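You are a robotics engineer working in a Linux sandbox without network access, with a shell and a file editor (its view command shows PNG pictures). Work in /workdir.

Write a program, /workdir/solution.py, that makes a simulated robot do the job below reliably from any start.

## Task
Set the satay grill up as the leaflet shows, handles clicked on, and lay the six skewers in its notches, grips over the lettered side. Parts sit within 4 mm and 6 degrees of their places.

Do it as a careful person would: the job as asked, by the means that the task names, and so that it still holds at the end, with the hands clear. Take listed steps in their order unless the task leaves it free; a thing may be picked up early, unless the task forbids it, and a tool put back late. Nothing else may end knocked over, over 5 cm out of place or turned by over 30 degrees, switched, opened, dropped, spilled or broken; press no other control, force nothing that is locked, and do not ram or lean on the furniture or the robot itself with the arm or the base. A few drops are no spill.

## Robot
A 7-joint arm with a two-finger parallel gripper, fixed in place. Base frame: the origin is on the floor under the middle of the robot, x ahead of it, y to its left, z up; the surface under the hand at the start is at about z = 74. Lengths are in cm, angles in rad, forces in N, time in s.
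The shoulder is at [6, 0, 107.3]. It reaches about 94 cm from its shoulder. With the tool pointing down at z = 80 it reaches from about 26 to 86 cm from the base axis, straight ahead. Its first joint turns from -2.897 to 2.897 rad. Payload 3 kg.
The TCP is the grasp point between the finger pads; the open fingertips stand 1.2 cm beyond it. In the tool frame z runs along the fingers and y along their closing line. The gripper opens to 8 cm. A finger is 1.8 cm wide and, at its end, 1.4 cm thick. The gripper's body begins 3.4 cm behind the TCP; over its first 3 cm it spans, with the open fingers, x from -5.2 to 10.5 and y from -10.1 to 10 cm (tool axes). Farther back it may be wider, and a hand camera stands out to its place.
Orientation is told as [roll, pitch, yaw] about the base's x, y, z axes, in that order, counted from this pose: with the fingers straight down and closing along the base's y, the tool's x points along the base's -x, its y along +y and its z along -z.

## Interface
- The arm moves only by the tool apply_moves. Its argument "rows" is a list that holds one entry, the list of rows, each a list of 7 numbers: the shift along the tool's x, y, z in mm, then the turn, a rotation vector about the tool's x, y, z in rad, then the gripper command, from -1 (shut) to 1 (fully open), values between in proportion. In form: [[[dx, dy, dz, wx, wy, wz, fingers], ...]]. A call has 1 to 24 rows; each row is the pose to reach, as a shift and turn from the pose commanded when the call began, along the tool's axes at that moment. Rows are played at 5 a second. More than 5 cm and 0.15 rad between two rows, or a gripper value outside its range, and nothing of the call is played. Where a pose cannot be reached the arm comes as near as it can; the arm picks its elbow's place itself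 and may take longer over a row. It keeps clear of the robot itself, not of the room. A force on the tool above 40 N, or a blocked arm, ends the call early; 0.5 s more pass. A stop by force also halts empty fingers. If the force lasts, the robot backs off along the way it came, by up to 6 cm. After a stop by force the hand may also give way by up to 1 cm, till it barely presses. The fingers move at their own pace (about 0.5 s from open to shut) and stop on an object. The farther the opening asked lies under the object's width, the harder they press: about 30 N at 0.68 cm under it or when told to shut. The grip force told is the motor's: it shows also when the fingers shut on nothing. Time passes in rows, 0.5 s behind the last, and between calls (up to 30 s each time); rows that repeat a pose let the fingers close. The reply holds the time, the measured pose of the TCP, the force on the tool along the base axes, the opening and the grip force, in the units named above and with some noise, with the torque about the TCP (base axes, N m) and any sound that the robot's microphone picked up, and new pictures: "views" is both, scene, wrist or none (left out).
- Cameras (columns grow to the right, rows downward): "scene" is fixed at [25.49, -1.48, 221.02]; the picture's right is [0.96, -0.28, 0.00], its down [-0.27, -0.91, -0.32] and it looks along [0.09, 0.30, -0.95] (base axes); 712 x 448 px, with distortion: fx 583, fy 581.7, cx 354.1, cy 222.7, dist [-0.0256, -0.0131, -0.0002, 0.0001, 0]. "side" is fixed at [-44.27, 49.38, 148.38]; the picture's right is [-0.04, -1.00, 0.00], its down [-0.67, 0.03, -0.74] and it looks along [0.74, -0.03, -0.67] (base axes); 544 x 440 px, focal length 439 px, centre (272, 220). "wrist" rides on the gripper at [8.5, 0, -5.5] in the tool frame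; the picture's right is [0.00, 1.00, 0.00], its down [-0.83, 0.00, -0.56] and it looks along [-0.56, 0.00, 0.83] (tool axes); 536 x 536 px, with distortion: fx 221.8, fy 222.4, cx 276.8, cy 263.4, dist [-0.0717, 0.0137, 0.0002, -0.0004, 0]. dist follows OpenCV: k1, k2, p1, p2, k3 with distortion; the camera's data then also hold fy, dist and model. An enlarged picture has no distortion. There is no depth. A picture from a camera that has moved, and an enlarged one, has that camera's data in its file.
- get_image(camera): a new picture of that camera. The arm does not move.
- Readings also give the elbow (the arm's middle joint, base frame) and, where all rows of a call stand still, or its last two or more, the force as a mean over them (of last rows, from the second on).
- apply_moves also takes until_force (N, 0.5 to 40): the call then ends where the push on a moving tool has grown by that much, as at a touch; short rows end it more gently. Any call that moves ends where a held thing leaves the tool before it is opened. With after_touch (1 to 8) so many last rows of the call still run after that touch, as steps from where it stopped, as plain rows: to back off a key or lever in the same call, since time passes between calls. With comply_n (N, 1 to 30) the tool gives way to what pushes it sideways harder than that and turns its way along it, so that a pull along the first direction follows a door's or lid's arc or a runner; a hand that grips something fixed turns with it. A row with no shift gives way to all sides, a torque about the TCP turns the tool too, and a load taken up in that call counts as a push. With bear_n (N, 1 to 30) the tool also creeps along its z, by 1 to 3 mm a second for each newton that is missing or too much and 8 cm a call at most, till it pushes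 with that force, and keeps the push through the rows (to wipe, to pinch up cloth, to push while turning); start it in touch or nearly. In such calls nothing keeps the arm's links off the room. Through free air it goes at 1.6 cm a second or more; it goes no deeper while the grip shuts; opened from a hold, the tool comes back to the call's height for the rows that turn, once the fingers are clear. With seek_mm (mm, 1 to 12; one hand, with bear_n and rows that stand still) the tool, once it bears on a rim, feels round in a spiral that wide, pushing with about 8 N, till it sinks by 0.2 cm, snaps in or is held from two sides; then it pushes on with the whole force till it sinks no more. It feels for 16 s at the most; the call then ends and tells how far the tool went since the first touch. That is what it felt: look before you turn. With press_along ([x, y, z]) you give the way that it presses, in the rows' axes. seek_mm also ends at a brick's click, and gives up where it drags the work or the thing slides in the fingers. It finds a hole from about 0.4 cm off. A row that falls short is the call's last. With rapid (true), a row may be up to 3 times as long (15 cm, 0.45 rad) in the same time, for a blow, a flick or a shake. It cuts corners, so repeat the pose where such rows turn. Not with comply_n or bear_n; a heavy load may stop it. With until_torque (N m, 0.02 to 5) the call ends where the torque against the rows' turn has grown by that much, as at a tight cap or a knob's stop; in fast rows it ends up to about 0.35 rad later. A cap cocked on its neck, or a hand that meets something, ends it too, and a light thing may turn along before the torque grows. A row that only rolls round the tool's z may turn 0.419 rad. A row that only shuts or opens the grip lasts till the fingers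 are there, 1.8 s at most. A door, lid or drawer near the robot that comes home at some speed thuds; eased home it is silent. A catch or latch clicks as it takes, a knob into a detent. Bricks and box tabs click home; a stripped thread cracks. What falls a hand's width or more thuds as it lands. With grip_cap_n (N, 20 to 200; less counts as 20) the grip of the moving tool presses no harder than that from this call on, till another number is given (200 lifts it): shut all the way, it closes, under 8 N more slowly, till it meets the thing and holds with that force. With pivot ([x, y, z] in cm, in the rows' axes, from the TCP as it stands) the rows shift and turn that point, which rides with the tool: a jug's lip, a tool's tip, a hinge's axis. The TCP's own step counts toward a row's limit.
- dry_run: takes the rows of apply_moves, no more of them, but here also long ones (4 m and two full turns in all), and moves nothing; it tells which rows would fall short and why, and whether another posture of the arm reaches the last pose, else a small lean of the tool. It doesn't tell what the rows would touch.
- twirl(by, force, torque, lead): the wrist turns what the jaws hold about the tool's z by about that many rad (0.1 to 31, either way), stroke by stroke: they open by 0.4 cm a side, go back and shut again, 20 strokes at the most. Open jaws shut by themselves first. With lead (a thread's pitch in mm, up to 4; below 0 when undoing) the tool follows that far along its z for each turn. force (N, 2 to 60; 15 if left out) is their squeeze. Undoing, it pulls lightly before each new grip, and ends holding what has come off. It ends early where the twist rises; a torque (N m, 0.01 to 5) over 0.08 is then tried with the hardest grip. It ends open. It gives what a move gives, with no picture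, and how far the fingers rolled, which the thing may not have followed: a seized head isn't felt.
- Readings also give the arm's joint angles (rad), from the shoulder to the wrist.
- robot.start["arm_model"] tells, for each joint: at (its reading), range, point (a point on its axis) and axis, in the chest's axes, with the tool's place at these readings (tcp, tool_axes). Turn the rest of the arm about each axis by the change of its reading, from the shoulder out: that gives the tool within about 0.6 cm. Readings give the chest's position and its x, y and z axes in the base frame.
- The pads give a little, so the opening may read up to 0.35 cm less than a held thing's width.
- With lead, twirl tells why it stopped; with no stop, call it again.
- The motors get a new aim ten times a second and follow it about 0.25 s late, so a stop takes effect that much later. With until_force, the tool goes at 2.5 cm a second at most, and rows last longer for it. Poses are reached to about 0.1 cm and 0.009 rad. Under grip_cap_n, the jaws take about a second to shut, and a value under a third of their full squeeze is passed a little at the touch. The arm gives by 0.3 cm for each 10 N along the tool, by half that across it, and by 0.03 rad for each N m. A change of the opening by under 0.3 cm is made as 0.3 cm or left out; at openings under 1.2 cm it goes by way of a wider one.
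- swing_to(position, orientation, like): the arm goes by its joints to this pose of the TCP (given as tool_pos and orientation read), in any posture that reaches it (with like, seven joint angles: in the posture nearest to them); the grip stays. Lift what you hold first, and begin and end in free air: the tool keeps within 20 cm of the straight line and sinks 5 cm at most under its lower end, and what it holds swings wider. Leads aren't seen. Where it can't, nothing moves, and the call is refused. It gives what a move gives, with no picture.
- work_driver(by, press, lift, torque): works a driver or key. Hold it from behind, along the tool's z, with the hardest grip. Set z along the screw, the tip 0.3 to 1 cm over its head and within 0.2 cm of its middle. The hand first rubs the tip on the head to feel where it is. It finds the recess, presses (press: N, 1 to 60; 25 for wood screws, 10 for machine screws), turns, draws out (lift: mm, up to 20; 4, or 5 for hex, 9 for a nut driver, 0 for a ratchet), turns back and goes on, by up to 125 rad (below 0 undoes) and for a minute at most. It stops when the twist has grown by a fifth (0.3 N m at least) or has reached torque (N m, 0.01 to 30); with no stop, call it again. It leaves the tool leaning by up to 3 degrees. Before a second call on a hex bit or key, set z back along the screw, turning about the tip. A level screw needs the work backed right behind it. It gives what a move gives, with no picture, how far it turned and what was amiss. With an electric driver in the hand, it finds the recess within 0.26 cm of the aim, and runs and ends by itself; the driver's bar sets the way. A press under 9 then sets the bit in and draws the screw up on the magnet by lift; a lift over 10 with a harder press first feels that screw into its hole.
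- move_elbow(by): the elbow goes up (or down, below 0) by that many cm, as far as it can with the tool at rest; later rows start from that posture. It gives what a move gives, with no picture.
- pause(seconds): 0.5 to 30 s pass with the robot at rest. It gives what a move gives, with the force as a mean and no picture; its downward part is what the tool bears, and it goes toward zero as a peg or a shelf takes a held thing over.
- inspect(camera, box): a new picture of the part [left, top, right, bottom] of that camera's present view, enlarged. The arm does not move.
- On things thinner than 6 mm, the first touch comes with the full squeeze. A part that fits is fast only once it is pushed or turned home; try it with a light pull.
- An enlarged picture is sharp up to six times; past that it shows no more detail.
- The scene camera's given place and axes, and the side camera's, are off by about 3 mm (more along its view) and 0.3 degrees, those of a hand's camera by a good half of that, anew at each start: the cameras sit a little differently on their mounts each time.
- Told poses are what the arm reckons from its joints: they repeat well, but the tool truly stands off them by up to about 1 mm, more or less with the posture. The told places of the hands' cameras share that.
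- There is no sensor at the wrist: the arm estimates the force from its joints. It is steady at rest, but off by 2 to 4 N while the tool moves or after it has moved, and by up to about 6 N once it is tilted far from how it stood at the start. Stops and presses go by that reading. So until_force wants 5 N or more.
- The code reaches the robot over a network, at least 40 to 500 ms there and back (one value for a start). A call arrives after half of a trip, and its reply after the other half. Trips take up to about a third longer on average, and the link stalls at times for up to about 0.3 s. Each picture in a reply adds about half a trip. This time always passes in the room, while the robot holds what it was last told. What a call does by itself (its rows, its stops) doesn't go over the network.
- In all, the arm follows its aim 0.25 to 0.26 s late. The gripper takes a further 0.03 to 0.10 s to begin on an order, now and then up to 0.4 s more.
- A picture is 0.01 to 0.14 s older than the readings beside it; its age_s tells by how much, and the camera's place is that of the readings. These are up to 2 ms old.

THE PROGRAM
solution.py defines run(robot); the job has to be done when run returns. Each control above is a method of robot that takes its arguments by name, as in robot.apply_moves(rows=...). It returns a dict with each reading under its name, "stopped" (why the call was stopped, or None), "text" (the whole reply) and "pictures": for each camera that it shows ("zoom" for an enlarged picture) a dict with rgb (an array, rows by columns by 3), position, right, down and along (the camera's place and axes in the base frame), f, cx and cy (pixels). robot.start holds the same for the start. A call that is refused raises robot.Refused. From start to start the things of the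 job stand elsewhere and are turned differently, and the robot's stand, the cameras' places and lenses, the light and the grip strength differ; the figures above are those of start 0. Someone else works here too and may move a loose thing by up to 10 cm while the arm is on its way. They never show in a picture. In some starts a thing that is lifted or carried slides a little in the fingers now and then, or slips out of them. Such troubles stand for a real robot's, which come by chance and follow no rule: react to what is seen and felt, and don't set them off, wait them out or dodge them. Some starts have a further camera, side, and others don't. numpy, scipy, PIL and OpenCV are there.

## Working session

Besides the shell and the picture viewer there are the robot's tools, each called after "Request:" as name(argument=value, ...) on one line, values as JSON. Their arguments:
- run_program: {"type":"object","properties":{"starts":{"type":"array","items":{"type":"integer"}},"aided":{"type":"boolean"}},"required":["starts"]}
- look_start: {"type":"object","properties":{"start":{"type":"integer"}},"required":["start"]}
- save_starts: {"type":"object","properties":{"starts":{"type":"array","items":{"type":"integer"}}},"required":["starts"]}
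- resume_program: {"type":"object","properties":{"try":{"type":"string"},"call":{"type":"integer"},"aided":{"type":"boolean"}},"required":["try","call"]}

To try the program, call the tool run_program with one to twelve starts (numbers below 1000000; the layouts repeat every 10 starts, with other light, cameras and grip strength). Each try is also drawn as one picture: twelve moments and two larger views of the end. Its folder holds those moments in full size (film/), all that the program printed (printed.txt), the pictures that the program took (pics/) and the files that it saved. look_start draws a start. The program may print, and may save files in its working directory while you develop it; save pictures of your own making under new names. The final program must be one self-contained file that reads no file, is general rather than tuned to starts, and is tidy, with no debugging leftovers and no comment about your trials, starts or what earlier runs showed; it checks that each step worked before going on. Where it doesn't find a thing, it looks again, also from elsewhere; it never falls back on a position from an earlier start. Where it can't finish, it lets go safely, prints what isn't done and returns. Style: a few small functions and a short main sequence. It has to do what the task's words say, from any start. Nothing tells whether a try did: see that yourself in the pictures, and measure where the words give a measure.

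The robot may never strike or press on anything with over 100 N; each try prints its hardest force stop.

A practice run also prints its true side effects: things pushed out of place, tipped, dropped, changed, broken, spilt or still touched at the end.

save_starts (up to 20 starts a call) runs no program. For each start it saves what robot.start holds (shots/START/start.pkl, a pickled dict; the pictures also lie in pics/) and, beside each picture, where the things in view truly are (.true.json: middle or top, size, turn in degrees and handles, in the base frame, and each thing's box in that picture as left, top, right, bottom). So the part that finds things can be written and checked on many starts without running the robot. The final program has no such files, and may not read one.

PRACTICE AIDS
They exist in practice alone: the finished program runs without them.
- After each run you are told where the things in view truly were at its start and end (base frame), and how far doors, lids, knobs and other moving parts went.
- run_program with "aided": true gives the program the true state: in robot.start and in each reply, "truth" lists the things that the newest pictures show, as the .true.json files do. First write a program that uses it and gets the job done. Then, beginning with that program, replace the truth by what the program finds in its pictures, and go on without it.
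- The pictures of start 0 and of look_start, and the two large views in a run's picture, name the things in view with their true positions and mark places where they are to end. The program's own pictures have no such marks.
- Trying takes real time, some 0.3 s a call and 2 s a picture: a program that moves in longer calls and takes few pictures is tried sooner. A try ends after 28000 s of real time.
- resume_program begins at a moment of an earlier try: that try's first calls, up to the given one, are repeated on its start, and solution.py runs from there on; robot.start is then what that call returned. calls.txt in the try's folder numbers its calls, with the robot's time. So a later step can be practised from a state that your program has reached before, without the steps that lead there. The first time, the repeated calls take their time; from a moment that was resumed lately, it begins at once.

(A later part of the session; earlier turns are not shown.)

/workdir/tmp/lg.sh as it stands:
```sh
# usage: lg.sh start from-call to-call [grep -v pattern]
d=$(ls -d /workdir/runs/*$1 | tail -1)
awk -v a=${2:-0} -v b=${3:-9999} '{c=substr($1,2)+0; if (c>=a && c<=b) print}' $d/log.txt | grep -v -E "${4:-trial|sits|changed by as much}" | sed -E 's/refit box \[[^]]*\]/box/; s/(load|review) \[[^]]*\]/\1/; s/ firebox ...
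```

Request:
run_program(starts=[350,351,352,353,354,355,356,357,358,359], aided=true)

```text
start 350: the program ran to its end; ended at 925 s after 521 calls; force stops 0; side effects: none; picture: runs/096_start350/film.png
truly, at the start (base frame, cm): grill firebox middle [39.8, 41.1, 79.1], turned -46.0 degrees; fire grate middle [20.2, 57.0, 76.2], turned 46.0 degrees; charcoal log middle [9.3, 65.1, 75.7], turned 103.0 degrees; charcoal log middle [36.2, 80.6, 75.7], turned 87.0 degrees; charcoal log middle [12.3, 75.1, 75.7], turned -147.0 degrees; charcoal log middle [23.5, 80.1, 75.7], turned 25.0 degrees; notched rail middle [27.5, 29.0, 76.3], turned -41.0 degrees; notched rail middle [30.4, 32.3, 76.3], turned -41.0 degrees; shrimp skewer middle [47.5, 7.2, 75.4], turned -123.0 degrees; vegetable skewer middle [72.4, 19.7, 75.6], turned -150.0 degrees; shrimp skewer middle [56.6, 9.7, 75.5], turned 45.0 degrees; shrimp skewer middle [60.2, 13.3, 75.5], turned 45.0 degrees; vegetable skewer middle [67.7, 38.6, 74.8], turned -143.0 degrees; shrimp skewer middle [63.8, 16.9, 75.5], turned 45.0 degrees; grill handle middle [-5.2, 65.8, 75.2], turned -88.0 degrees; grill handle middle [3.4, 53.8, 75.2], turned 150.0 degrees
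truly, at the end (base frame, cm): grill firebox middle [39.8, 41.1, 79.1], turned -46.0 degrees; fire grate middle [39.8, 41.1, 80.4], turned -45.0 degrees; charcoal log middle [33.2, 47.7, 80.5], turned -46.0 degrees; charcoal log middle [42.5, 38.3, 80.5], turned 134.0 degrees; charcoal log middle [46.3, 34.4, 80.5], turned 134.0 degrees; charcoal log middle [37.1, 43.9, 80.5], turned -46.0 degrees; notched rail middle [44.4, 45.5, 84.0], turned -46.0 degrees; notched rail middle [35.4, 36.6, 84.0], turned -46.0 degrees; shrimp skewer middle [47.5, 7.2, 75.4], turned -123.0 degrees; vegetable skewer middle [72.4, 19.7, 75.6], turned -150.0 degrees; shrimp skewer middle [56.6, 9.7, 75.5], turned 45.0 degrees; shrimp skewer middle [60.2, 13.3, 75.5], turned 45.0 degrees; vegetable skewer middle [67.7, 38.6, 74.8], turned -143.0 degrees; shrimp skewer middle [63.8, 16.9, 75.5], turned 45.0 degrees; grill handle middle [51.2, 29.4, 81.7], turned -46.0 degrees; grill handle middle [28.4, 52.8, 81.7], turned 133.0 degrees
Trying again: the arm was stopped on its way (stopped in row 11: the held thing left the tool; the commanded pose is now the measured one)
Trying again: the arm was stopped on its way (stopped in row 9: the held thing left the tool; the commanded pose is now the measured one)
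Trying again: the arm was stopped on its way (None)
Trying again: no rail was found
Trying again: the rail does not go into its place

start 351: the program ran to its end; ended at 850 s after 494 calls; force stops 0; side effects: none; picture: runs/096_start351/film.png
truly, at the start (base frame, cm): grill firebox middle [55.6, 33.3, 79.1], turned -47.0 degrees; fire grate middle [35.1, 54.7, 76.2], turned 60.0 degrees; charcoal log middle [18.4, 62.1, 75.7], turned -41.0 degrees; charcoal log middle [37.6, 77.8, 75.7], turned -71.0 degrees; charcoal log middle [22.8, 72.0, 75.7], turned 49.0 degrees; charcoal log middle [55.1, 50.7, 75.7], turned -134.0 degrees; notched rail middle [42.3, 22.3, 76.3], turned -46.0 degrees; notched rail middle [45.4, 25.4, 76.3], turned -46.0 degrees; shrimp skewer middle [64.1, -4.0, 75.1], turned -128.0 degrees; vegetable skewer middle [81.6, 13.4, 75.6], turned 45.0 degrees; shrimp skewer middle [70.7, 2.6, 75.5], turned 45.0 degrees; shrimp skewer middle [74.4, 6.2, 75.5], turned 45.0 degrees; vegetable skewer middle [86.1, 15.3, 75.6], turned -132.0 degrees; shrimp skewer middle [78.0, 9.8, 75.5], turned 45.0 degrees; grill handle middle [9.9, 56.2, 75.2], turned 31.0 degrees; grill handle middle [18.1, 44.9, 75.2], turned 59.0 degrees
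truly, at the end (base frame, cm): grill firebox middle [55.6, 33.3, 79.1], turned -47.0 degrees; fire grate middle [55.6, 33.3, 80.4], turned -48.0 degrees; charcoal log middle [49.3, 40.3, 80.5], turned -47.0 degrees; charcoal log middle [58.2, 30.5, 80.5], turned -48.0 degrees; charcoal log middle [62.0, 26.4, 80.5], turned -48.0 degrees; charcoal log middle [53.0, 36.2, 80.5], turned 132.0 degrees; notched rail middle [51.1, 28.9, 84.0], turned 132.0 degrees; notched rail middle [60.2, 37.7, 84.0], turned -48.0 degrees; shrimp skewer middle [64.1, -4.0, 75.1], turned -128.0 degrees; vegetable skewer middle [81.6, 13.4, 75.6], turned 45.0 degrees; shrimp skewer middle [70.7, 2.6, 75.5], turned 45.0 degrees; shrimp skewer middle [74.4, 6.2, 75.5], turned 45.0 degrees; vegetable skewer middle [86.1, 15.3, 75.6], turned -132.0 degrees; shrimp skewer middle [78.0, 9.8, 75.5], turned 45.0 degrees; grill handle middle [66.6, 21.3, 81.7], turned -47.0 degrees; grill handle middle [44.6, 45.3, 81.7], turned -46.0 degrees
Trying again: the arm was stopped on its way (None)
Trying again: no rail was found
Trying again: the rail does not go into its place

start 352: the program ran to its end; ended at 744 s after 411 calls; force stops 0; side effects: none; picture: runs/096_start352/film.png
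truly, at the start (base frame, cm): grill firebox middle [46.8, 34.4, 79.1], turned -51.0 degrees; fire grate middle [28.2, 53.8, 76.2], turned 49.0 degrees; charcoal log middle [5.3, 55.6, 75.7], turned -61.0 degrees; charcoal log middle [43.1, 79.4, 75.7], turned -140.0 degrees; charcoal log middle [37.4, 74.4, 75.7], turned -138.0 degrees; charcoal log middle [58.0, 48.3, 75.7], turned 3.0 degrees; notched rail middle [37.1, 17.5, 76.3], turned -50.0 degrees; notched rail middle [40.5, 20.3, 76.3], turned -50.0 degrees; shrimp skewer middle [58.3, -5.4, 75.1], turned -142.0 degrees; vegetable skewer middle [75.6, 11.9, 75.6], turned 40.0 degrees; shrimp skewer middle [63.8, 2.1, 75.5], turned 40.0 degrees; shrimp skewer middle [67.7, 5.4, 75.5], turned 40.0 degrees; vegetable skewer middle [72.3, 37.4, 74.8], turned -136.0 degrees; shrimp skewer middle [71.7, 8.6, 75.5], turned 40.0 degrees; grill handle middle [16.0, 39.3, 75.2], turned 79.0 degrees; grill handle middle [17.9, 60.5, 75.2], turned 118.0 degrees
truly, at the end (base frame, cm): grill firebox middle [46.8, 34.4, 79.1], turned -51.0 degrees; fire grate middle [46.9, 34.4, 80.4], turned -51.0 degrees; charcoal log middle [41.1, 41.8, 80.5], turned 128.0 degrees; charcoal log middle [49.3, 31.3, 80.5], turned 129.0 degrees; charcoal log middle [44.5, 37.3, 80.5], turned 129.0 degrees; charcoal log middle [52.7, 27.1, 80.5], turned -52.0 degrees; notched rail middle [42.0, 30.3, 84.0], turned 129.0 degrees; notched rail middle [51.8, 38.2, 84.0], turned -51.0 degrees; shrimp skewer middle [58.3, -5.4, 75.1], turned -142.0 degrees; vegetable skewer middle [75.6, 11.9, 75.6], turned 40.0 degrees; shrimp skewer middle [63.8, 2.1, 75.5], turned 40.0 degrees; shrimp skewer middle [67.7, 5.4, 75.5], turned 40.0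 degrees; vegetable skewer middle [72.3, 37.4, 74.8], turned -136.0 degrees; shrimp skewer middle [71.7, 8.6, 75.5], turned 40.0 degrees; grill handle middle [36.7, 47.1, 81.7], turned -52.0 degrees; grill handle middle [57.0, 21.6, 81.7], turned 130.0 degrees
Trying again: the arm was stopped on its way (None)

start 353: the program ran to its end; ended at 769 s after 400 calls; force stops 0; side effects: none; picture: runs/096_start353/film.png
truly, at the start (base frame, cm): grill firebox middle [52.0, 14.6, 79.1], turned -92.0 degrees; fire grate middle [53.0, 41.7, 76.2], turned 0.0 degrees; charcoal log middle [44.5, 60.5, 75.7], turned -143.0 degrees; charcoal log middle [71.4, 32.0, 75.7], turned 77.0 degrees; charcoal log middle [56.3, 57.9, 75.7], turned -175.0 degrees; charcoal log middle [66.7, 57.7, 75.7], turned 74.0 degrees; notched rail middle [35.3, 18.3, 76.3], turned -91.0 degrees; notched rail middle [39.7, 18.2, 76.3], turned -91.0 degrees; shrimp skewer middle [36.0, -12.8, 75.5], turned 2.0 degrees; vegetable skewer middle [69.2, 13.7, 74.8], turned -163.0 degrees; shrimp skewer middle [42.3, -18.3, 75.5], turned -3.0 degrees; shrimp skewer middle [47.4, -18.5, 75.5], turned -3.0 degrees; vegetable skewer middle [60.3, -21.4, 75.6], turned 2.0 degrees; shrimp skewer middle [52.5, -18.7, 75.5], turned -3.0 degrees; grill handle middle [34.4, 48.6, 75.2], turned -21.0 degrees; grill handle middle [33.1, 63.1, 75.2], turned 53.0 degrees
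truly, at the end (base frame, cm): grill firebox middle [52.0, 14.6, 79.1], turned -92.0 degrees; fire grate middle [52.0, 14.6, 80.4], turned -91.0 degrees; charcoal log middle [52.2, 24.0, 80.5], turned 88.0 degrees; charcoal log middle [51.8, 5.2, 80.5], turned -91.0 degrees; charcoal log middle [52.1, 18.4, 80.5], turned 88.0 degrees; charcoal log middle [51.9, 10.7, 80.5], turned -92.0 degrees; notched rail middle [58.3, 14.4, 84.0], turned -91.0 degrees; notched rail middle [45.7, 14.6, 84.0], turned -92.0 degrees; shrimp skewer middle [36.0, -12.8, 75.5], turned 2.0 degrees; vegetable skewer middle [69.2, 13.7, 74.8], turned -163.0 degrees; shrimp skewer middle [42.3, -18.3, 75.5], turned -3.0 degrees; shrimp skewer middle [47.4, -18.5, 75.5], turned -3.0 degrees; vegetable skewer middle [60.3, -21.4, 75.6], turned 2.0 degrees; shrimp skewer middle [52.5, -18.7, 75.5], turned -3.0 degrees; grill handle middle [52.5, 30.9, 81.7], turned -91.0 degrees; grill handle middle [51.6, -1.7, 81.7], turned -91.0 degrees
Trying again: the arm was stopped on its way (None)
Trying again: no rail was found

start 354: the program ran to its end; ended at 733 s after 420 calls; force stops 0; side effects: none; picture: runs/096_start354/film.png
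truly, at the start (base frame, cm): grill firebox middle [58.7, 22.5, 79.1], turned -41.0 degrees; fire grate middle [37.7, 39.0, 76.2], turned 48.0 degrees; charcoal log middle [16.9, 55.0, 75.7], turned -80.0 degrees; charcoal log middle [42.0, 71.8, 75.7], turned -67.0 degrees; charcoal log middle [33.5, 63.1, 75.7], turned 123.0 degrees; charcoal log middle [29.2, 50.2, 75.7], turned -68.0 degrees; notched rail middle [42.2, 8.3, 76.3], turned -49.0 degrees; notched rail middle [45.5, 11.2, 76.3], turned -49.0 degrees; shrimp skewer middle [61.3, -14.3, 75.2], turned -135.0 degrees; vegetable skewer middle [82.6, -1.9, 75.6], turned 45.0 degrees; shrimp skewer middle [71.8, -12.7, 75.5], turned 45.0 degrees; shrimp skewer middle [75.4, -9.1, 75.5], turned 45.0 degrees; vegetable skewer middle [86.2, 1.7, 75.6], turned 45.0 degrees; shrimp skewer middle [79.0, -5.5, 75.5], turned 45.0 degrees; grill handle middle [13.9, 40.1, 75.2], turned -78.0 degrees; grill handle middle [25.9, 24.2, 75.2], turned -106.0 degrees
truly, at the end (base frame, cm): grill firebox middle [58.7, 22.5, 79.1], turned -41.0 degrees; fire grate middle [58.6, 22.6, 80.4], turned 139.0 degrees; charcoal log middle [65.7, 16.4, 80.5], turned -41.0 degrees; charcoal log middle [61.7, 20.1, 80.5], turned -41.0 degrees; charcoal log middle [55.8, 25.1, 80.5], turned 139.0 degrees; charcoal log middle [51.7, 28.7, 80.5], turned -41.0 degrees; notched rail middle [62.7, 27.5, 84.0], turned -41.0 degrees; notched rail middle [54.5, 17.9, 84.0], turned 139.0 degrees; shrimp skewer middle [61.3, -14.3, 75.2], turned -135.0 degrees; vegetable skewer middle [82.6, -1.9, 75.6], turned 45.0 degrees; shrimp skewer middle [71.8, -12.7, 75.5], turned 45.0 degrees; shrimp skewer middle [75.4, -9.1, 75.5],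 turned 45.0 degrees; vegetable skewer middle [86.2, 1.7, 75.6], turned 45.0 degrees; shrimp skewer middle [79.0, -5.5, 75.5], turned 45.0 degrees; grill handle middle [71.0, 11.9, 81.7], turned -41.0 degrees; grill handle middle [46.4, 33.2, 81.7], turned 139.0 degrees
Trying again: the arm was stopped on its way (None)
Trying again: the fingers met something beside the fallen rail

start 355: the program ran to its end; ended at 887 s after 395 calls; force stops 0; side effects: none; picture: runs/096_start355/film.png
truly, at the start (base frame, cm): grill firebox middle [47.7, 41.4, 79.1], turned -40.0 degrees; fire grate middle [31.5, 60.9, 76.2], turned 46.0 degrees; charcoal log middle [5.0, 70.5, 75.7], turned -13.0 degrees; charcoal log middle [19.4, 74.0, 75.7], turned -112.0 degrees; charcoal log middle [51.3, 59.7, 75.7], turned -41.0 degrees; charcoal log middle [44.1, 78.2, 75.7], turned -141.0 degrees; notched rail middle [33.6, 29.8, 76.3], turned -44.0 degrees; notched rail middle [36.6, 33.0, 76.3], turned -44.0 degrees; shrimp skewer middle [60.2, 1.9, 75.5], turned 45.0 degrees; vegetable skewer middle [74.5, 16.4, 75.6], turned 45.0 degrees; shrimp skewer middle [63.8, 5.5, 75.5], turned 45.0 degrees; shrimp skewer middle [67.3, 9.2, 75.5], turned 45.0 degrees; vegetable skewer middle [82.7, 22.6, 75.4], turned -103.0 degrees; shrimp skewer middle [70.9, 12.8, 75.5], turned 45.0 degrees; grill handle middle [9.2, 56.0, 75.2], turned 76.0 degrees; grill handle middle [18.1, 43.9, 75.2], turned 54.0 degrees
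truly, at the end (base frame, cm): grill firebox middle [47.7, 41.4, 79.1], turned -40.0 degrees; fire grate middle [47.6, 41.4, 80.4], turned -40.0 degrees; charcoal log middle [40.4, 47.4, 80.5], turned -41.0 degrees; charcoal log middle [44.6, 43.9, 80.5], turned 140.0 degrees; charcoal log middle [54.9, 35.5, 80.5], turned -40.0 degrees; charcoal log middle [50.5, 38.9, 80.5], turned 140.0 degrees; notched rail middle [35.4, 40.9, 75.8], turned -42.0 degrees; notched rail middle [51.7, 46.4, 84.0], turned -40.0 degrees; shrimp skewer middle [60.2, 1.9, 75.5], turned 45.0 degrees; vegetable skewer middle [74.5, 16.4, 75.6], turned 45.0 degrees; shrimp skewer middle [63.8, 5.5, 75.5], turned 45.0 degrees; shrimp skewer middle [67.3, 9.2, 75.5], turned 45.0 degrees; vegetable skewer middle [82.7, 22.6, 75.4], turned -103.0 degrees; shrimp skewer middle [70.9, 12.8, 75.5], turned 45.0 degrees; grill handle middle [60.2, 31.0, 81.7], turned -41.0 degrees; grill handle middle [35.2, 51.9, 81.7], turned -41.0 degrees
Trying again: the arm was stopped on its way (stopped in row 5: the held thing left the tool; the commanded pose is now the measured one)
Trying again: the arm was stopped on its way (stopped in row 3: the held thing left the tool; the commanded pose is now the measured one)
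Trying again: the arm was stopped on its way (None)
Trying again: no rail can be reached
Trying again: no rail can be reached
Trying again: no rail can be reached
Trying again: no rail can be reached
Trying again: no rail can be reached
Trying again: no rail can be reached
Trying again: no rail can be reached
Trying again: no rail can be reached
Stopped no rail can be reached

start 356: the program ran to its end; ended at 805 s after 497 calls; force stops 0; side effects: none; picture: runs/096_start356/film.png
truly, at the start (base frame, cm): grill firebox middle [41.5, 40.5, 79.1], turned -42.0 degrees; fire grate middle [22.1, 59.9, 76.2], turned 45.0 degrees; charcoal log middle [3.5, 70.9, 75.7], turned -31.0 degrees; charcoal log middle [16.2, 75.3, 75.7], turned -101.0 degrees; charcoal log middle [37.6, 74.4, 75.7], turned -124.0 degrees; charcoal log middle [25.2, 83.9, 75.7], turned 138.0 degrees; notched rail middle [26.3, 30.0, 76.3], turned -47.0 degrees; notched rail middle [29.5, 33.0, 76.3], turned -47.0 degrees; shrimp skewer middle [50.6, 1.2, 75.2], turned 38.0 degrees; vegetable skewer middle [67.2, 19.7, 75.6], turned 47.0 degrees; shrimp skewer middle [56.7, 8.5, 75.5], turned 47.0 degrees; shrimp skewer middle [60.2, 12.2, 75.5], turned 47.0 degrees; vegetable skewer middle [62.1, 40.7, 74.8], turned -116.0 degrees; shrimp skewer middle [63.7, 15.9, 75.5], turned 47.0 degrees; grill handle middle [2.3, 54.5, 75.2], turned 54.0 degrees; grill handle middle [10.6, 44.1, 75.2], turned 67.0 degrees
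truly, at the end (base frame, cm): grill firebox middle [41.5, 40.5, 79.1], turned -42.0 degrees; fire grate middle [41.6, 40.6, 80.4], turned -42.0 degrees; charcoal log middle [34.5, 46.7, 80.5], turned -42.0 degrees; charcoal log middle [48.4, 34.2, 80.5], turned 138.0 degrees; charcoal log middle [38.6, 43.1, 80.5], turned 138.0 degrees; charcoal log middle [44.3, 37.9, 80.5], turned 138.0 degrees; notched rail middle [37.4, 35.8, 84.0], turned -42.0 degrees; notched rail middle [45.8, 45.2, 84.0], turned -42.0 degrees; shrimp skewer middle [50.6, 1.2, 75.2], turned 38.0 degrees; vegetable skewer middle [67.2, 19.7, 75.6], turned 47.0 degrees; shrimp skewer middle [56.7, 8.5, 75.5], turned 47.0 degrees; shrimp skewer middle [60.2, 12.2, 75.5], turned 47.0 degrees; vegetable skewer middle [62.1, 40.7, 74.8], turned -116.0 degrees; shrimp skewer middle [63.7, 15.9, 75.5], turned 47.0 degrees; grill handle middle [53.5, 29.5, 81.7], turned -43.0 degrees; grill handle middle [29.4, 51.5, 81.7], turned -42.0 degrees
Trying again: the arm was stopped on its way (None)
Trying again: no rail was found
Trying again: the rail does not go into its place

start 357: the program ran to its end; ended at 664 s after 309 calls; force stops 0; side effects: none; picture: runs/096_start357/film.png
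truly, at the start (base frame, cm): grill firebox middle [41.3, 49.9, 79.1], turned -36.0 degrees; fire grate middle [19.9, 65.1, 76.2], turned 44.0 degrees; charcoal log middle [-0.3, 80.8, 75.7], turned 137.0 degrees; charcoal log middle [16.7, 78.6, 75.7], turned 50.0 degrees; charcoal log middle [45.9, 65.3, 75.7], turned -144.0 degrees; charcoal log middle [30.0, 83.1, 75.7], turned 132.0 degrees; notched rail middle [28.7, 35.7, 76.3], turned -45.0 degrees; notched rail middle [31.8, 38.8, 76.3], turned -45.0 degrees; shrimp skewer middle [46.1, 13.1, 74.7], turned 46.0 degrees; vegetable skewer middle [68.1, 29.3, 75.6], turned 51.0 degrees; shrimp skewer middle [58.3, 13.1, 75.5], turned -129.0 degrees; shrimp skewer middle [61.7, 21.4, 75.5], turned 51.0 degrees; vegetable skewer middle [74.7, 31.7, 75.6], turned -138.0 degrees; shrimp skewer middle [64.9, 25.4, 75.5], turned 51.0 degrees; grill handle middle [2.3, 64.5, 75.2], turned 83.0 degrees; grill handle middle [10.4, 48.2, 75.2], turned -137.0 degrees
truly, at the end (base frame, cm): grill firebox middle [41.3, 49.9, 79.1], turned -36.0 degrees; fire grate middle [41.2, 49.9, 80.4], turned -36.0 degrees; charcoal log middle [48.9, 44.4, 80.5], turned -36.0 degrees; charcoal log middle [33.8, 55.6, 80.5], turned 143.0 degrees; charcoal log middle [38.1, 52.2, 80.5], turned 143.0 degrees; charcoal log middle [44.2, 47.5, 80.5], turned 144.0 degrees; notched rail middle [30.8, 36.6, 75.8], turned -43.0 degrees; notched rail middle [32.0, 38.9, 76.3], turned -44.0 degrees; shrimp skewer middle [46.1, 13.1, 74.7], turned 46.0 degrees; vegetable skewer middle [68.1, 29.3, 75.6], turned 51.0 degrees; shrimp skewer middle [58.3, 13.1, 75.5], turned -129.0 degrees; shrimp skewer middle [61.7, 21.4, 75.5], turned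 51.0 degrees; vegetable skewer middle [74.7, 31.7, 75.6], turned -138.0 degrees; shrimp skewer middle [64.9, 25.4, 75.5], turned 51.0 degrees; grill handle middle [54.4, 40.2, 81.7], turned -36.0 degrees; grill handle middle [28.2, 59.5, 81.7], turned 144.0 degrees
Trying again: the arm was stopped on its way (stopped in row 3: the held thing left the tool; the commanded pose is now the measured one)
Trying again: the arm was stopped on its way (None)
Trying again: no rail can be reached
Trying again: no rail can be reached
Trying again: no rail can be reached
Trying again: no rail can be reached
Trying again: no rail can be reached
Trying again: no rail can be reached
Trying again: no rail can be reached
Trying again: no rail can be reached
Stopped no rail can be reached

start 358: the program ran to its end; ended at 798 s after 415 calls; force stops 0; side effects: none; picture: runs/096_start358/film.png
truly, at the start (base frame, cm): grill firebox middle [60.0, 15.6, 79.1], turned -94.0 degrees; fire grate middle [58.0, 41.7, 76.2], turned 0.0 degrees; charcoal log middle [49.2, 54.0, 75.7], turned 0.0 degrees; charcoal log middle [55.0, 53.1, 75.7], turned -2.0 degrees; charcoal log middle [62.1, 55.5, 75.7], turned -3.0 degrees; charcoal log middle [73.2, 54.7, 75.7], turned -147.0 degrees; notched rail middle [41.4, 18.0, 76.3], turned -98.0 degrees; notched rail middle [45.8, 17.5, 76.3], turned -98.0 degrees; shrimp skewer middle [40.8, -17.7, 75.5], turned -1.0 degrees; vegetable skewer middle [61.2, -17.9, 75.6], turned -1.0 degrees; shrimp skewer middle [45.9, -17.8, 75.5], turned -1.0 degrees; shrimp skewer middle [51.0, -17.8, 75.5], turned -1.0 degrees; vegetable skewer middle [83.1, -12.5, 74.8], turned 163.0 degrees; shrimp skewer middle [56.1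, -17.9, 75.5], turned -1.0 degrees; grill handle middle [57.9, 66.7, 75.2], turned 100.0 degrees; grill handle middle [40.5, 49.2, 75.2], turned 0.0 degrees
truly, at the end (base frame, cm): grill firebox middle [60.0, 15.6, 79.1], turned -94.0 degrees; fire grate middle [60.0, 15.6, 80.4], turned -94.0 degrees; charcoal log middle [60.6, 24.9, 80.5], turned -94.0 degrees; charcoal log middle [59.3, 6.2, 80.5], turned -94.0 degrees; charcoal log middle [60.3, 19.5, 80.5], turned -94.0 degrees; charcoal log middle [59.8, 11.7, 80.5], turned 86.0 degrees; notched rail middle [66.3, 15.3, 84.0], turned -94.0 degrees; notched rail middle [53.8, 16.1, 84.0], turned 86.0 degrees; shrimp skewer middle [40.8, -17.7, 75.5], turned -1.0 degrees; vegetable skewer middle [61.2, -17.9, 75.6], turned -1.0 degrees; shrimp skewer middle [45.9, -17.8, 75.5], turned -1.0 degrees; shrimp skewer middle [51.0, -17.8, 75.5], turned -1.0 degrees; vegetable skewer middle [83.1, -12.5, 74.8], turned 163.0 degrees; shrimp skewer middle [56.1, -17.9, 75.5], turned -1.0 degrees; grill handle middle [58.9, -0.7, 81.7], turned 86.0 degrees; grill handle middle [61.2, 31.8, 81.7], turned -95.0 degrees
Trying again: the arm was stopped on its way (None)

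start 359: the program ran to its end; ended at 1079 s after 424 calls; force stops 0; side effects: none; picture: runs/096_start359/film.png
truly, at the start (base frame, cm): grill firebox middle [39.6, 45.7, 79.1], turned 137.0 degrees; fire grate middle [15.9, 58.4, 76.2], turned 41.0 degrees; charcoal log middle [-11.6, 60.9, 75.7], turned 38.0 degrees; charcoal log middle [-1.9, 75.0, 75.7], turned 41.0 degrees; charcoal log middle [35.2, 78.9, 75.7], turned 78.0 degrees; charcoal log middle [17.1, 80.9, 75.7], turned -49.0 degrees; notched rail middle [23.8, 24.9, 76.3], turned -44.0 degrees; notched rail middle [26.9, 28.0, 76.3], turned -44.0 degrees; shrimp skewer middle [46.9, 5.8, 75.5], turned 45.0 degrees; vegetable skewer middle [61.2, 20.3, 75.6], turned 45.0 degrees; shrimp skewer middle [50.5, 9.4, 75.5], turned 45.0 degrees; shrimp skewer middle [54.0, 13.0, 75.5], turned 45.0 degrees; vegetable skewer middle [75.8, 29.5, 74.9], turned 101.0 degrees; shrimp skewer middle [57.6, 16.7, 75.5], turned 45.0 degrees; grill handle middle [6.2, 63.3, 75.2], turned 143.0 degrees; grill handle middle [21.5, 41.7, 75.2], turned -137.0 degrees
truly, at the end (base frame, cm): grill firebox middle [39.6, 45.7, 79.1], turned 137.0 degrees; fire grate middle [39.7, 45.7, 80.4], turned 136.0 degrees; charcoal log middle [46.5, 39.2, 80.5], turned 136.0 degrees; charcoal log middle [32.9, 52.2, 80.5], turned 137.0 degrees; charcoal log middle [36.7, 48.4, 80.5], turned 136.0 degrees; charcoal log middle [42.5, 43.0, 80.5], turned 137.0 degrees; notched rail middle [44.0, 50.2, 84.0], turned -43.0 degrees; notched rail middle [42.3, 48.5, 82.3], turned -43.0 degrees; shrimp skewer middle [46.9, 5.8, 75.5], turned 45.0 degrees; vegetable skewer middle [61.2, 20.3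, 75.6], turned 45.0 degrees; shrimp skewer middle [50.5, 9.4, 75.5], turned 45.0 degrees; shrimp skewer middle [54.0, 13.0, 75.5], turned 45.0 degrees; vegetable skewer middle [75.8, 29.5, 74.9], turned 101.0 degrees; shrimp skewer middle [57.6, 16.7, 75.5], turned 45.0 degrees; grill handle middle [51.5, 34.5, 81.7], turned -43.0 degrees; grill handle middle [27.8, 56.9, 81.7], turned -43.0 degrees
Trying again: the log is not where it was
Trying again: the log is not where it was
Trying again: the arm was stopped on its way (None)
Trying again: no fallen rail can be reached
Trying again: no fallen rail can be reached
Trying again: no fallen rail can be reached
Trying again: no fallen rail can be reached
Trying again: no fallen rail can be reached
Trying again: no fallen rail can be reached
Trying again: no fallen rail can be reached
Trying again: no fallen rail can be reached
Stopped no fallen rail can be reached
```

```bash
cd /workdir; cp old/final_v3.py solution.py; for s in 350 351 352 353 354 355 356 357 358 359; do d=$(ls -d runs/*start$s | tail -1); echo "== $s"; grep -E "FORCED|TROUBLE|END|STOOD" $d/log.txt | cut -c1-130 | tail -7; done
```

```text
== 350
[129 245s] TROUBLE the arm was stopped on its way (stopped in row 9: the held thing left the tool; the commanded pose is now the m
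[294 510s] FORCED DROP rail [22.55 48.29 91.32 -42.79 0.25 -179.76]
[295 513s] TROUBLE the arm was stopped on its way (None)
[354 639s] TROUBLE no rail was found
[408 784s] STOOD UP 0.290 32.900 [0. 0. 3.5 180. 0. 180.]
[458 835s] TROUBLE the rail does not go into its place
[518 924s] END worst 43.98 log-9 [0. -0.2 0.] a0 t120; vege-7 [30.3 18. -10.3] a-97 t0; shri-11 [42.9 0.4 -9.5] a91 t0; shri-2 [33
== 351
[276 445s] FORCED DROP rail [42.35 32.33 89.03 -47.36 0.05 179.97]
[277 449s] TROUBLE the arm was stopped on its way (None)
[304 538s] TROUBLE no rail was found
[382 716s] STOOD UP 0.280 30.200 [0. 0. 3.5 180. 0. 180.]
[430 764s] TROUBLE the rail does not go into its place
[491 849s] END worst 42.41 vege-7 [36.6 5.4 -9.5] a92 t0; shri-11 [41.3 0.3 -9.5] a92 t0; shri-2 [32.3 0.3 -9.5] a92 t0; vege7 [23
== 352
[305 536s] FORCED DROP rail [21.44 34.72 82.64 -50.8 0.63 -179.7]
[306 539s] TROUBLE the arm was stopped on its way (None)
[371 678s] STOOD UP 0.290 37.200 [0. 0. 3.5 180. 0. 180.]
[408 742s] END worst 45.60 vege-7 [22.9 21.9 -10.3] a-85 t0; shri-11 [44.5 -2. -9.5] a91 t0; shri-2 [35.5 -2. -9.5] a91 t0; vege7 
== 353
[242 420s] FORCED DROP rail [43.31 32.16 91.32 -91.37 0.23 179.9]
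[243 423s] TROUBLE the arm was stopped on its way (None)
[299 554s] TROUBLE no rail was found
[353 699s] STOOD UP 0.280 22.600 [0. 0. 3.5 180. 0. 180.]
[397 767s] END worst 40.94 vege-7 [9.3 18. -10.3] a-71 t0; shri-11 [36.8 -15.2 -9.5] a94 t0; shri-2 [27.8 -15.2 -9.5] a94 t0; vege
== 354
[248 358s] FORCED DROP rail [49.96 14.96 89.07 -44.09 -0.04 -179.94]
[249 361s] TROUBLE the arm was stopped on its way (None)
[318 568s] TROUBLE the fingers met something beside the fallen rail
[377 684s] STOOD UP 0.280 32.100 [0. 0. 3.5 180. 0. 180.]
[417 732s] END worst 44.27 rail0 [-0.3 0.1 0.] a0 t0; vege-7 [38.4 -2.6 -9.5] a86 t0; shri-11 [42.5 -7.6 -9.5] a86 t0; shri-2 [33.
== 355
[357 621s] TROUBLE no rail can be reached
[364 668s] TROUBLE no rail can be reached
[371 716s] TROUBLE no rail can be reached
[378 763s] TROUBLE no rail can be reached
[385 810s] TROUBLE no rail can be reached
[392 857s] TROUBLE no rail can be reached
[392 857s] END worst 46.51 log-9 [-0.1 -0.1 0.] a-1 t60; rail0 [-9.1 -2. -8.2] a-2 t0; vege-7 [41. -1.7 -9.5] a85 t0; shri-11 [45.
== 356
[282 409s] FORCED DROP rail [28.11 39.53 91.27 -43.97 0.12 -179.9]
[283 413s] TROUBLE the arm was stopped on its way (None)
[328 554s] TROUBLE no rail was found
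[382 686s] STOOD UP 0.280 31.700 [0. 0. 3.5 180. 0. 180.]
[434 730s] TROUBLE the rail does not go into its place
[494 804s] END worst 43.02 vege-7 [24.2 14.6 -10.3] a-74 t0; shri-11 [41.8 -3.4 -9.5] a89 t0; shri-2 [32.8 -3.4 -9.5] a89 t0; vege
== 357
[306 632s] TROUBLE no rail can be reached
[306 632s] TROUBLE no rail can be reached
[306 632s] TROUBLE no rail can be reached
[306 632s] TROUBLE no rail can be reached
[306 632s] TROUBLE no rail can be reached
[306 632s] TROUBLE no rail can be reached
[306 632s] END worst 43.80 log9 [0.1 0. 0.] a0 t60; log4 [-0.1 -0.2 0.] a0 t0; rail0 [-1.1 -8. -7.7] a-8 t9; rail0 [-1.1 -20.7 -7.
== 358
[274 469s] FORCED DROP rail [50.14 23.6 89.31 -95.54 -0.02 179.92]
[275 473s] TROUBLE the arm was stopped on its way (None)
[370 732s] STOOD UP 0.270 26.700 [0. 0. 3.5 180. 0. 180.]
[412 796s] END worst 43.63 vege-7 [37.7 3.4 -9.5] a93 t0; shri-11 [42.5 -1.7 -9.5] a93 t0; shri-2 [33.5 -1.7 -9.5] a93 t0; vege7 [
== 359
[386 805s] TROUBLE no fallen rail can be reached
[393 853s] TROUBLE no fallen rail can be reached
[400 902s] TROUBLE no fallen rail can be reached
[407 950s] TROUBLE no fallen rail can be reached
[414 999s] TROUBLE no fallen rail can be reached
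[421 1047s] TROUBLE no fallen rail can be reached
[421 1047s] END worst 43.77 rail0 [-0.1 -10.2 -1.7] a0 t90; vege-7 [-24. 3.8 -9.5] a-92 t0; shri-11 [-19.3 8.8 -9.5] a-92 t0; shri
```

```bash
cd /workdir; for s in 355 357 359; do echo == $s; a=$(grep FORCED runs/096_start$s/log.txt | head -1 | sed -E 's/\[([0-9]+) .*/\1/'); W=165 sh tmp/lg.sh 096_start$s $((a-3)) $((a+60)) 'trial|sits|changed by as much|finds|refit box' | head -16; done; echo == 351;  W=175 sh tmp/lg.sh 096_start351 380 462 'trial|changed by as much|finds|refit box' | head -40
```

```text
== 355
[325] pinch rail -0.041 0.280 45.400
[327] FORCED DROP rail [36.95 40.18 91.35 -41.16 0.17 179.96]
[328] TROUBLE the arm was stopped on its way (None)
[336] RUMMAGED [35.48 41.1 74.09 -41.75 0.02 2.27] s=0.88 n=885 err=[-0.1 0.2 0.1 0.2] rail
[336] RUMMAGED [42.96 36.39 81.24 -40.69 -1.17 -9.29] s=0.68 n=593 fallen rail
[336] resting [35.42 41.02 74.06 -41.75 0.01 0.21] s=0.87 n=881 err=[-0.1 0.1 0.1 0.2] rail
[336] TROUBLE no rail can be reached
[343] RUMMAGED [35.38 41. 73.99 -41.7 0.28 0.07] s=0.86 n=881 err=[-0.1 0.1 0. 0.3] rail
[343] RUMMAGED [49.18 31.99 80.74 -37.02 -8.54 18.71] s=0.67 n=416 fallen rail
[343] resting [35.37 40.99 74.05 -41.77 0.03 0.01] s=0.86 n=882 err=[-0.1 0. 0. 0.2] rail
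[343] TROUBLE no rail can be reached
[350] RUMMAGED [35.4 41. 73.97 -41.73 0.43 0.06] s=0.85 n=883 err=[-0.1 0.1 0. 0.3] rail
[350] RUMMAGED [46.73 33.56 82.04 -40.18 0.1 13.63] s=0.67 n=609 fallen rail
[350] resting [35.39 40.98 74.05 -41.84 0.05 0.01] s=0.85 n=883 err=[-0.1 0. 0. 0.2] rail
[350] TROUBLE no rail can be reached
[357] RUMMAGED [35.4 40.98 73.96 -41.75 0.36 0.16] s=0.84 n=882 err=[-0.1 0.1 0. 0.2] rail
== 357
[271] pinch rail -0.122 0.300 31.700
[273] FORCED DROP rail [31.87 39.62 85.35 -42.91 0.01 179.68]
[274] TROUBLE the arm was stopped on its way (None)
[282] RUMMAGED [38.17 43.48 74.3 145.15 -2.36 -15.36] s=0.74 n=509 err=[1.3 7.6 -0.2 9.2] tilt=9 rail
[282] RUMMAGED [33.67 39.09 77.14 137.29 1.82 -5.35] s=0.52 n=553 fallen rail
[289] RUMMAGED [30.76 38.48 75.91 136.3 -2.3 6.67] s=0.77 n=1148 err=[-0.1 -0.4 0.2 -0.7] rail
[289] RUMMAGED [32.33 39.99 78.66 137.33 0.53 -0.18] s=0.58 n=794 fallen rail
[289] resting [31.09 39.69 74.04 137.34 -0.14 0.02] s=0.60 n=175 err=[-0.7 0.7 -1.7 0.3] rail
[289] PLAN rail [30.76 38.48 75.91 136.3 -2.3 6.67] grip [0. 0. 4.8 -105. 0. 0.] 0.000 [0.88 -7.95]
[292] locate [31.1 38.49 75.87 137.91 -2.47 6.47] s=0.83 n=387 err=[0.1 -0.2 0.2 0.9] rail
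[294] locate [31.07 38.5 75.86 137.93 -2.45 6.37] s=0.68 n=384 err=[0.1 -0.2 0.2 0.9] rail
[306] RUMMAGED [36.75 44.97 73.79 144.15 -0.29 -4.81] s=0.85 n=169 err=[-0.8 7.7 -0.7 8.2] tilt=9 rail
[306] RUMMAGED [30.77 36.56 75.74 137.47 0.01 0.84] s=0.99 n=566 fallen rail
[306] resting [30.77 36.56 75.73 137.47 0. 1.06] s=0.99 n=564 fallen rail
[306] TROUBLE no rail can be reached
[306] TROUBLE no rail can be reached
== 359
[317] pinch rail 0.015 0.270 40.500
[319] FORCED DROP rail [42.34 48.3 91.48 -43.48 0. 179.99]
[320] TROUBLE the arm was stopped on its way (None)
[328] RUMMAGED [43.55 51.3 74.58 136.4 -0.74 14.94] s=0.85 n=252 err=[-1. 2.9 -5.9 -0.6] tilt=90 rail
[328] RUMMAGED [42.29 48.58 82.35 -43.44 -0.1 -1.08] s=0.97 n=609 fallen rail
[328] resting [42.29 48.58 74.04 -43.44 0. 0.] s=0.00 n=0 fallen rail
[328] PLAN rail [23.77 24.82 74.61 136.13 -0.25 0.08] grip [0. 0. 3.5 0. 0. 0.] 1.900 None
[331] locate [25.41 26.41 74.1 136.08 -0.22 0.11] s=0.98 n=167 rail stand
[331] locate [23.88 24.81 74.61 136.05 -0.21 0.11] s=0.97 n=433 err=[0.1 0. 0.1 0.1] rail
[333] locate [25.38 26.47 74.11 136.01 -0.29 0.17] s=0.96 n=139 rail stand
[333] locate [23.83 24.88 74.61 136.09 -0.26 0.17] s=0.98 n=400 err=[0. 0. 0.1 0.1] rail
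[339] pinch rail -0.083 0.270 40.900
[343] load s=0.92 n=230 err=[-0.2 0. 0.1 -0.4] rail moved [0. -0.01 0. -0.18 0.02 0.02]
[345] load s=0.96 n=230 err=[-0.1 0. 0.1 0.2] tilt=1 rail moved [-0.01 0.02 0. 0. 0.01 0.]
[359] load s=0.96 n=230 err=[-0.1 0. 0.1 -0.4] rail moved [0.01 -0.04 0. -0.04 0.02 0.02]
[359] lowered 0.125
== 351
[380] centred opening 1.670 force 0.000 [([28.4, 41.9, 75.8], 134.0, 9), ([28.2, 34.8, 74.8], -45.0, 0)]
[382] pinched opening 0.280 force 30.200 [([28.7, 42.2, 75.8], 134.0, 0), ([28.2, 34.8, 74.8], -45.0, 0)]
[382] STOOD UP 0.280 30.200 [0. 0. 3.5 180. 0. 180.]
[386] load s=0.96 n=254 err=[0.2 0. 0.2 0.1] rail moved [0. -0.02 0. -0.11 0.01 0.02]
[388] load s=0.93 n=252 err=[0.2 0. 0.2 -0.4] tilt=1 rail moved [-0.01 -0.01 0. 0.01 0.01 0.01]
[401] load s=0.94 n=252 err=[0.4 0. 0.1 -0.6] tilt=4 rail moved [0. -0.01 0. -0.01 0.02 0.]
[401] lowered 0.879
[404] load s=0.96 n=252 err=[0.3 0. 0.1 -0.6] tilt=4 rail moved [-0.01 -0.04 0. 0.01 0.02 0.02]
[416] load s=0.96 n=252 err=[0.4 0. 0.1 0.3] tilt=4 rail moved [-0.01 0.03 0. -0.02 0.02 -0.02]
[416] lowered 0.881
[419] load s=0.95 n=260 err=[0.4 0. 0.1 -0.2] tilt=3 rail moved [-0.01 0. 0. 0.01 0.01 -0.01]
[429] load s=0.93 n=254 err=[0.3 0. 0.1 -0.5] tilt=4 rail moved [-0.01 0. 0. 0.32 0.01 0.]
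[429] lowered 0.883
[430] TROUBLE the rail does not go into its place
[439] PLAN rail [28.49 42.36 74.1 133.5 0. -0.11] grip [0. 0. 3.5 0. 0. 0.] 1.900 None
[442] locate [28.66 42.12 74.1 133.35 0. -0.1] s=0.96 n=431 err=[0. 0. 0.1 0.3] rail
[444] locate [28.67 42.16 74.1 133.32 0. -0.1] s=0.98 n=389 err=[0. -0.1 0.1 0.3] rail
[450] pinch rail -0.030 0.280 30.400
[454] load s=0.99 n=252 err=[0.1 0. 0.1 0.2] rail moved [-0.01 -0.01 0. -0.08 0. 0.01]
[456] load s=0.96 n=252 err=[0. 0. 0.1 0.2] rail moved [-0.01 -0.03 0. -0.02 0. 0.02]
```

```bash
cd /workdir; for s in 351 356 353 350; do echo == $s; a=$(grep FORCED runs/096_start$s/log.txt | head -1 | sed -E 's/\[([0-9]+) .*/\1/'); W=150 sh tmp/lg.sh 096_start$s $((a-1)) $((a+90)) 'trial|sits|changed by as much|finds|refit box|locate|load|review|lowered|pinch' | head -12; python3 - $s $a <<'EOF'
import sys,json
s,a=sys.argv[1],int(sys.argv[2])
T=[json.loads(l) for l in open(f'/workdir/runs/096_start{s}/truths.txt')]
print('   truth',{(tuple(t['centre']),t['yaw'],t['tilt']) for c,ts in T if a<c<a+16 for t in ts if 'rail' in t['name'] or 'firebox' in t['name']})
EOF
done
```

```text
== 351
[276] FORCED DROP rail [42.35 32.33 89.03 -47.36 0.05 179.97]
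[277] TROUBLE the arm was stopped on its way (None)
[285] RUMMAGED [42.26 32.48 74.02 131.89 -0.06 -2.23] s=0.87 n=1018 err=[0. 0.1 0. -0.1] rail
[285] RUMMAGED [45.11 31.98 75.54 131.86 0.86 21.55] s=0.58 n=477 fallen rail
[285] resting [42.17 32.41 74.03 131.86 -0.04 -0.05] s=0.87 n=1019 err=[0. 0. 0. -0.1] rail
[285] PLAN rail [42.17 32.41 74.03 131.86 -0.04 -0.05] grip [-0.01 -0.05 5.1 75. 35. 0.] 0.000 [-7.92 12.74]
[304] RUMMAGED [50.22 28.83 75.3 -44.7 3.63 18.63] s=0.68 n=568 err=[-0.1 -13.4 -6.9 3.3] rail
[304] RUMMAGED [35.99 41.53 74.03 -50.16 0.12 3.59] s=0.97 n=704 fallen rail
[304] resting [35.98 41.52 74.04 -50.15 0.06 0.04] s=0.97 n=710 fallen rail
[304] TROUBLE no rail was found
[304] PLAN fallen rail [35.98 41.52 74.04 -50.15 0.06 0.04] grip [-4.5 0. 1.5 15. 0. 0.] 0.000 [-3.46 2.01]
[322] RUMMAGED [30.92 42.69 74.29 -49.72 -0.73 8.52] s=0.55 n=1328 err=[-0.6 -2. 2. 0.3] tilt=90 rail
   truth {((55.6, 33.3, 79.1), -47.0, 0), ((42.2, 32.4, 75.8), -48.0, 0), ((60.2, 37.7, 84.0), -48.0, 0)}
== 356
[282] FORCED DROP rail [28.11 39.53 91.27 -43.97 0.12 -179.9]
[283] TROUBLE the arm was stopped on its way (None)
[291] RUMMAGED [27.39 40.17 74.17 135.85 0.34 -6.31] s=0.87 n=975 err=[0. 0.4 0.2 -0.1] rail
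[291] RUMMAGED [30.44 39.16 76.29 -44.36 -1.68 -30.37] s=0.61 n=298 fallen rail
[291] resting [27.15 39.94 74.03 135.85 -0.04 -0.07] s=0.89 n=917 err=[0. 0.1 0. -0.1] rail
[291] PLAN rail [27.15 39.94 74.03 135.85 -0.04 -0.07] grip [0. -0.56 4.99 90. 15. 0.] 0.000 [-9.33 9.06]
[310] RUMMAGED [19.71 48.51 74.1 136.08 0.08 -12.34] s=0.83 n=1199 err=[-0.1 0.8 0.1 0.1] rail
[310] RUMMAGED [21.76 48.73 74.49 136.14 -0.64 22.63] s=0.50 n=664 fallen rail
[310] resting [19.18 47.98 74.03 136.03 0.04 -0.02] s=0.82 n=1161 err=[-0.1 0. 0. 0.] rail
[310] PLAN rail [19.18 47.98 74.03 136.03 0.04 -0.02] grip [0. 0. 4.8 75. 0. 0.] 0.000 [-2.99 0.21]
[328] RUMMAGED [35.17 33.15 74.25 -42.6 -0.83 -36.08] s=0.59 n=333 err=[0.2 -16.1 -8. -0.6] rail
[328] RUMMAGED [17.19 47.5 74.08 135.76 -0.24 -0.65] s=0.95 n=791 fallen rail
   truth {((45.8, 45.2, 84.0), -42.0, 0), ((41.5, 40.5, 79.1), -42.0, 0), ((27.1, 39.9, 75.8), -44.0, 0)}
== 353
[242] FORCED DROP rail [43.31 32.16 91.32 -91.37 0.23 179.9]
[243] TROUBLE the arm was stopped on its way (None)
[250] RUMMAGED [42.43 32.81 74.14 88.99 0.4 -8.82] s=0.87 n=1124 err=[0. 0.5 0.1 0.] rail
[250] RUMMAGED [43.9 32.47 75.02 88.62 4.79 -2.03] s=0.58 n=607 fallen rail
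[250] resting [41.9 32.84 74.06 88.99 0. 0.08] s=0.89 n=1131 err=[0. 0. 0.1 0.] rail
[250] PLAN rail [32.69 36.1 74.61 88.81 -0.15 0.] grip [0. 0. 3.5 0. 0. 0.] 1.900 None
[281] PLAN rail [41.9 32.84 74.06 88.99 0. 0.08] grip [0. 0. 4.8 90. 0. 0.] 0.000 [-1.63 4.73]
[299] RUMMAGED [41.91 15.79 74.27 -91.35 0.04 -38.23] s=0.61 n=664 err=[-1.1 -16.4 -7.9 -0.3] rail
[299] RUMMAGED [40.43 36.01 74.11 88.83 -0.1 0.82] s=0.93 n=713 fallen rail
[299] resting [40.43 36.01 74.06 88.84 -0.05 0.01] s=0.92 n=710 fallen rail
[299] TROUBLE no rail was found
[299] PLAN fallen rail [40.43 36.01 74.06 88.84 -0.05 0.01] grip [0. 0. 1.5 0. 0. 0.] 0.000 [3.25 8.39]
   truth {((52.0, 14.6, 79.1), -92.0, 0), ((32.7, 36.1, 76.3), -91.0, 0), ((41.9, 32.8, 75.8), -91.0, 0)}
== 350
[294] FORCED DROP rail [22.55 48.29 91.32 -42.79 0.25 -179.76]
[295] TROUBLE the arm was stopped on its way (None)
[302] RUMMAGED [21.85 48.69 73.82 138.05 -0.51 -7.89] s=0.88 n=903 err=[0. 0.7 -0.2 1.1] rail
[302] RUMMAGED [23.98 49.05 74.48 137.12 -0.55 -1.46] s=0.63 n=451 fallen rail
[302] resting [21.46 48.22 74.04 136.9 -0.05 -0.09] s=0.87 n=1092 err=[0. 0. 0. -0.1] rail
[302] PLAN rail [10.73 43.49 74.6 138.62 0.02 -0.06] grip [0. 0. 3.5 0. 0. 0.] 1.900 None
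[336] PLAN rail [21.46 48.22 74.04 136.9 -0.05 -0.09] grip [-0.48 -0.28 4.99 30. 15. 0.] 0.000 [-5.99 0.32]
[354] RUMMAGED [20.91 48.38 74.92 137.85 0.85 -27.07] s=0.45 n=1166 err=[0.4 1.7 2.6 0.8] tilt=90 rail
[354] RUMMAGED [19.54 47.34 74.05 136.99 -0.13 4.23] s=0.95 n=752 fallen rail
[354] resting [19.55 47.34 74.04 136.99 -0.07 0.04] s=0.96 n=743 fallen rail
[354] TROUBLE no rail was found
[354] PLAN fallen rail [19.55 47.34 74.04 136.99 -0.07 0.04] grip [0. 0. 1.5 -105. 0. 0.] 0.000 [-12.43 11.6]
   truth {((21.4, 48.2, 75.8), -43.0, 0), ((39.8, 41.1, 79.1), -46.0, 0), ((10.9, 43.4, 76.3), -41.0, 0)}
```

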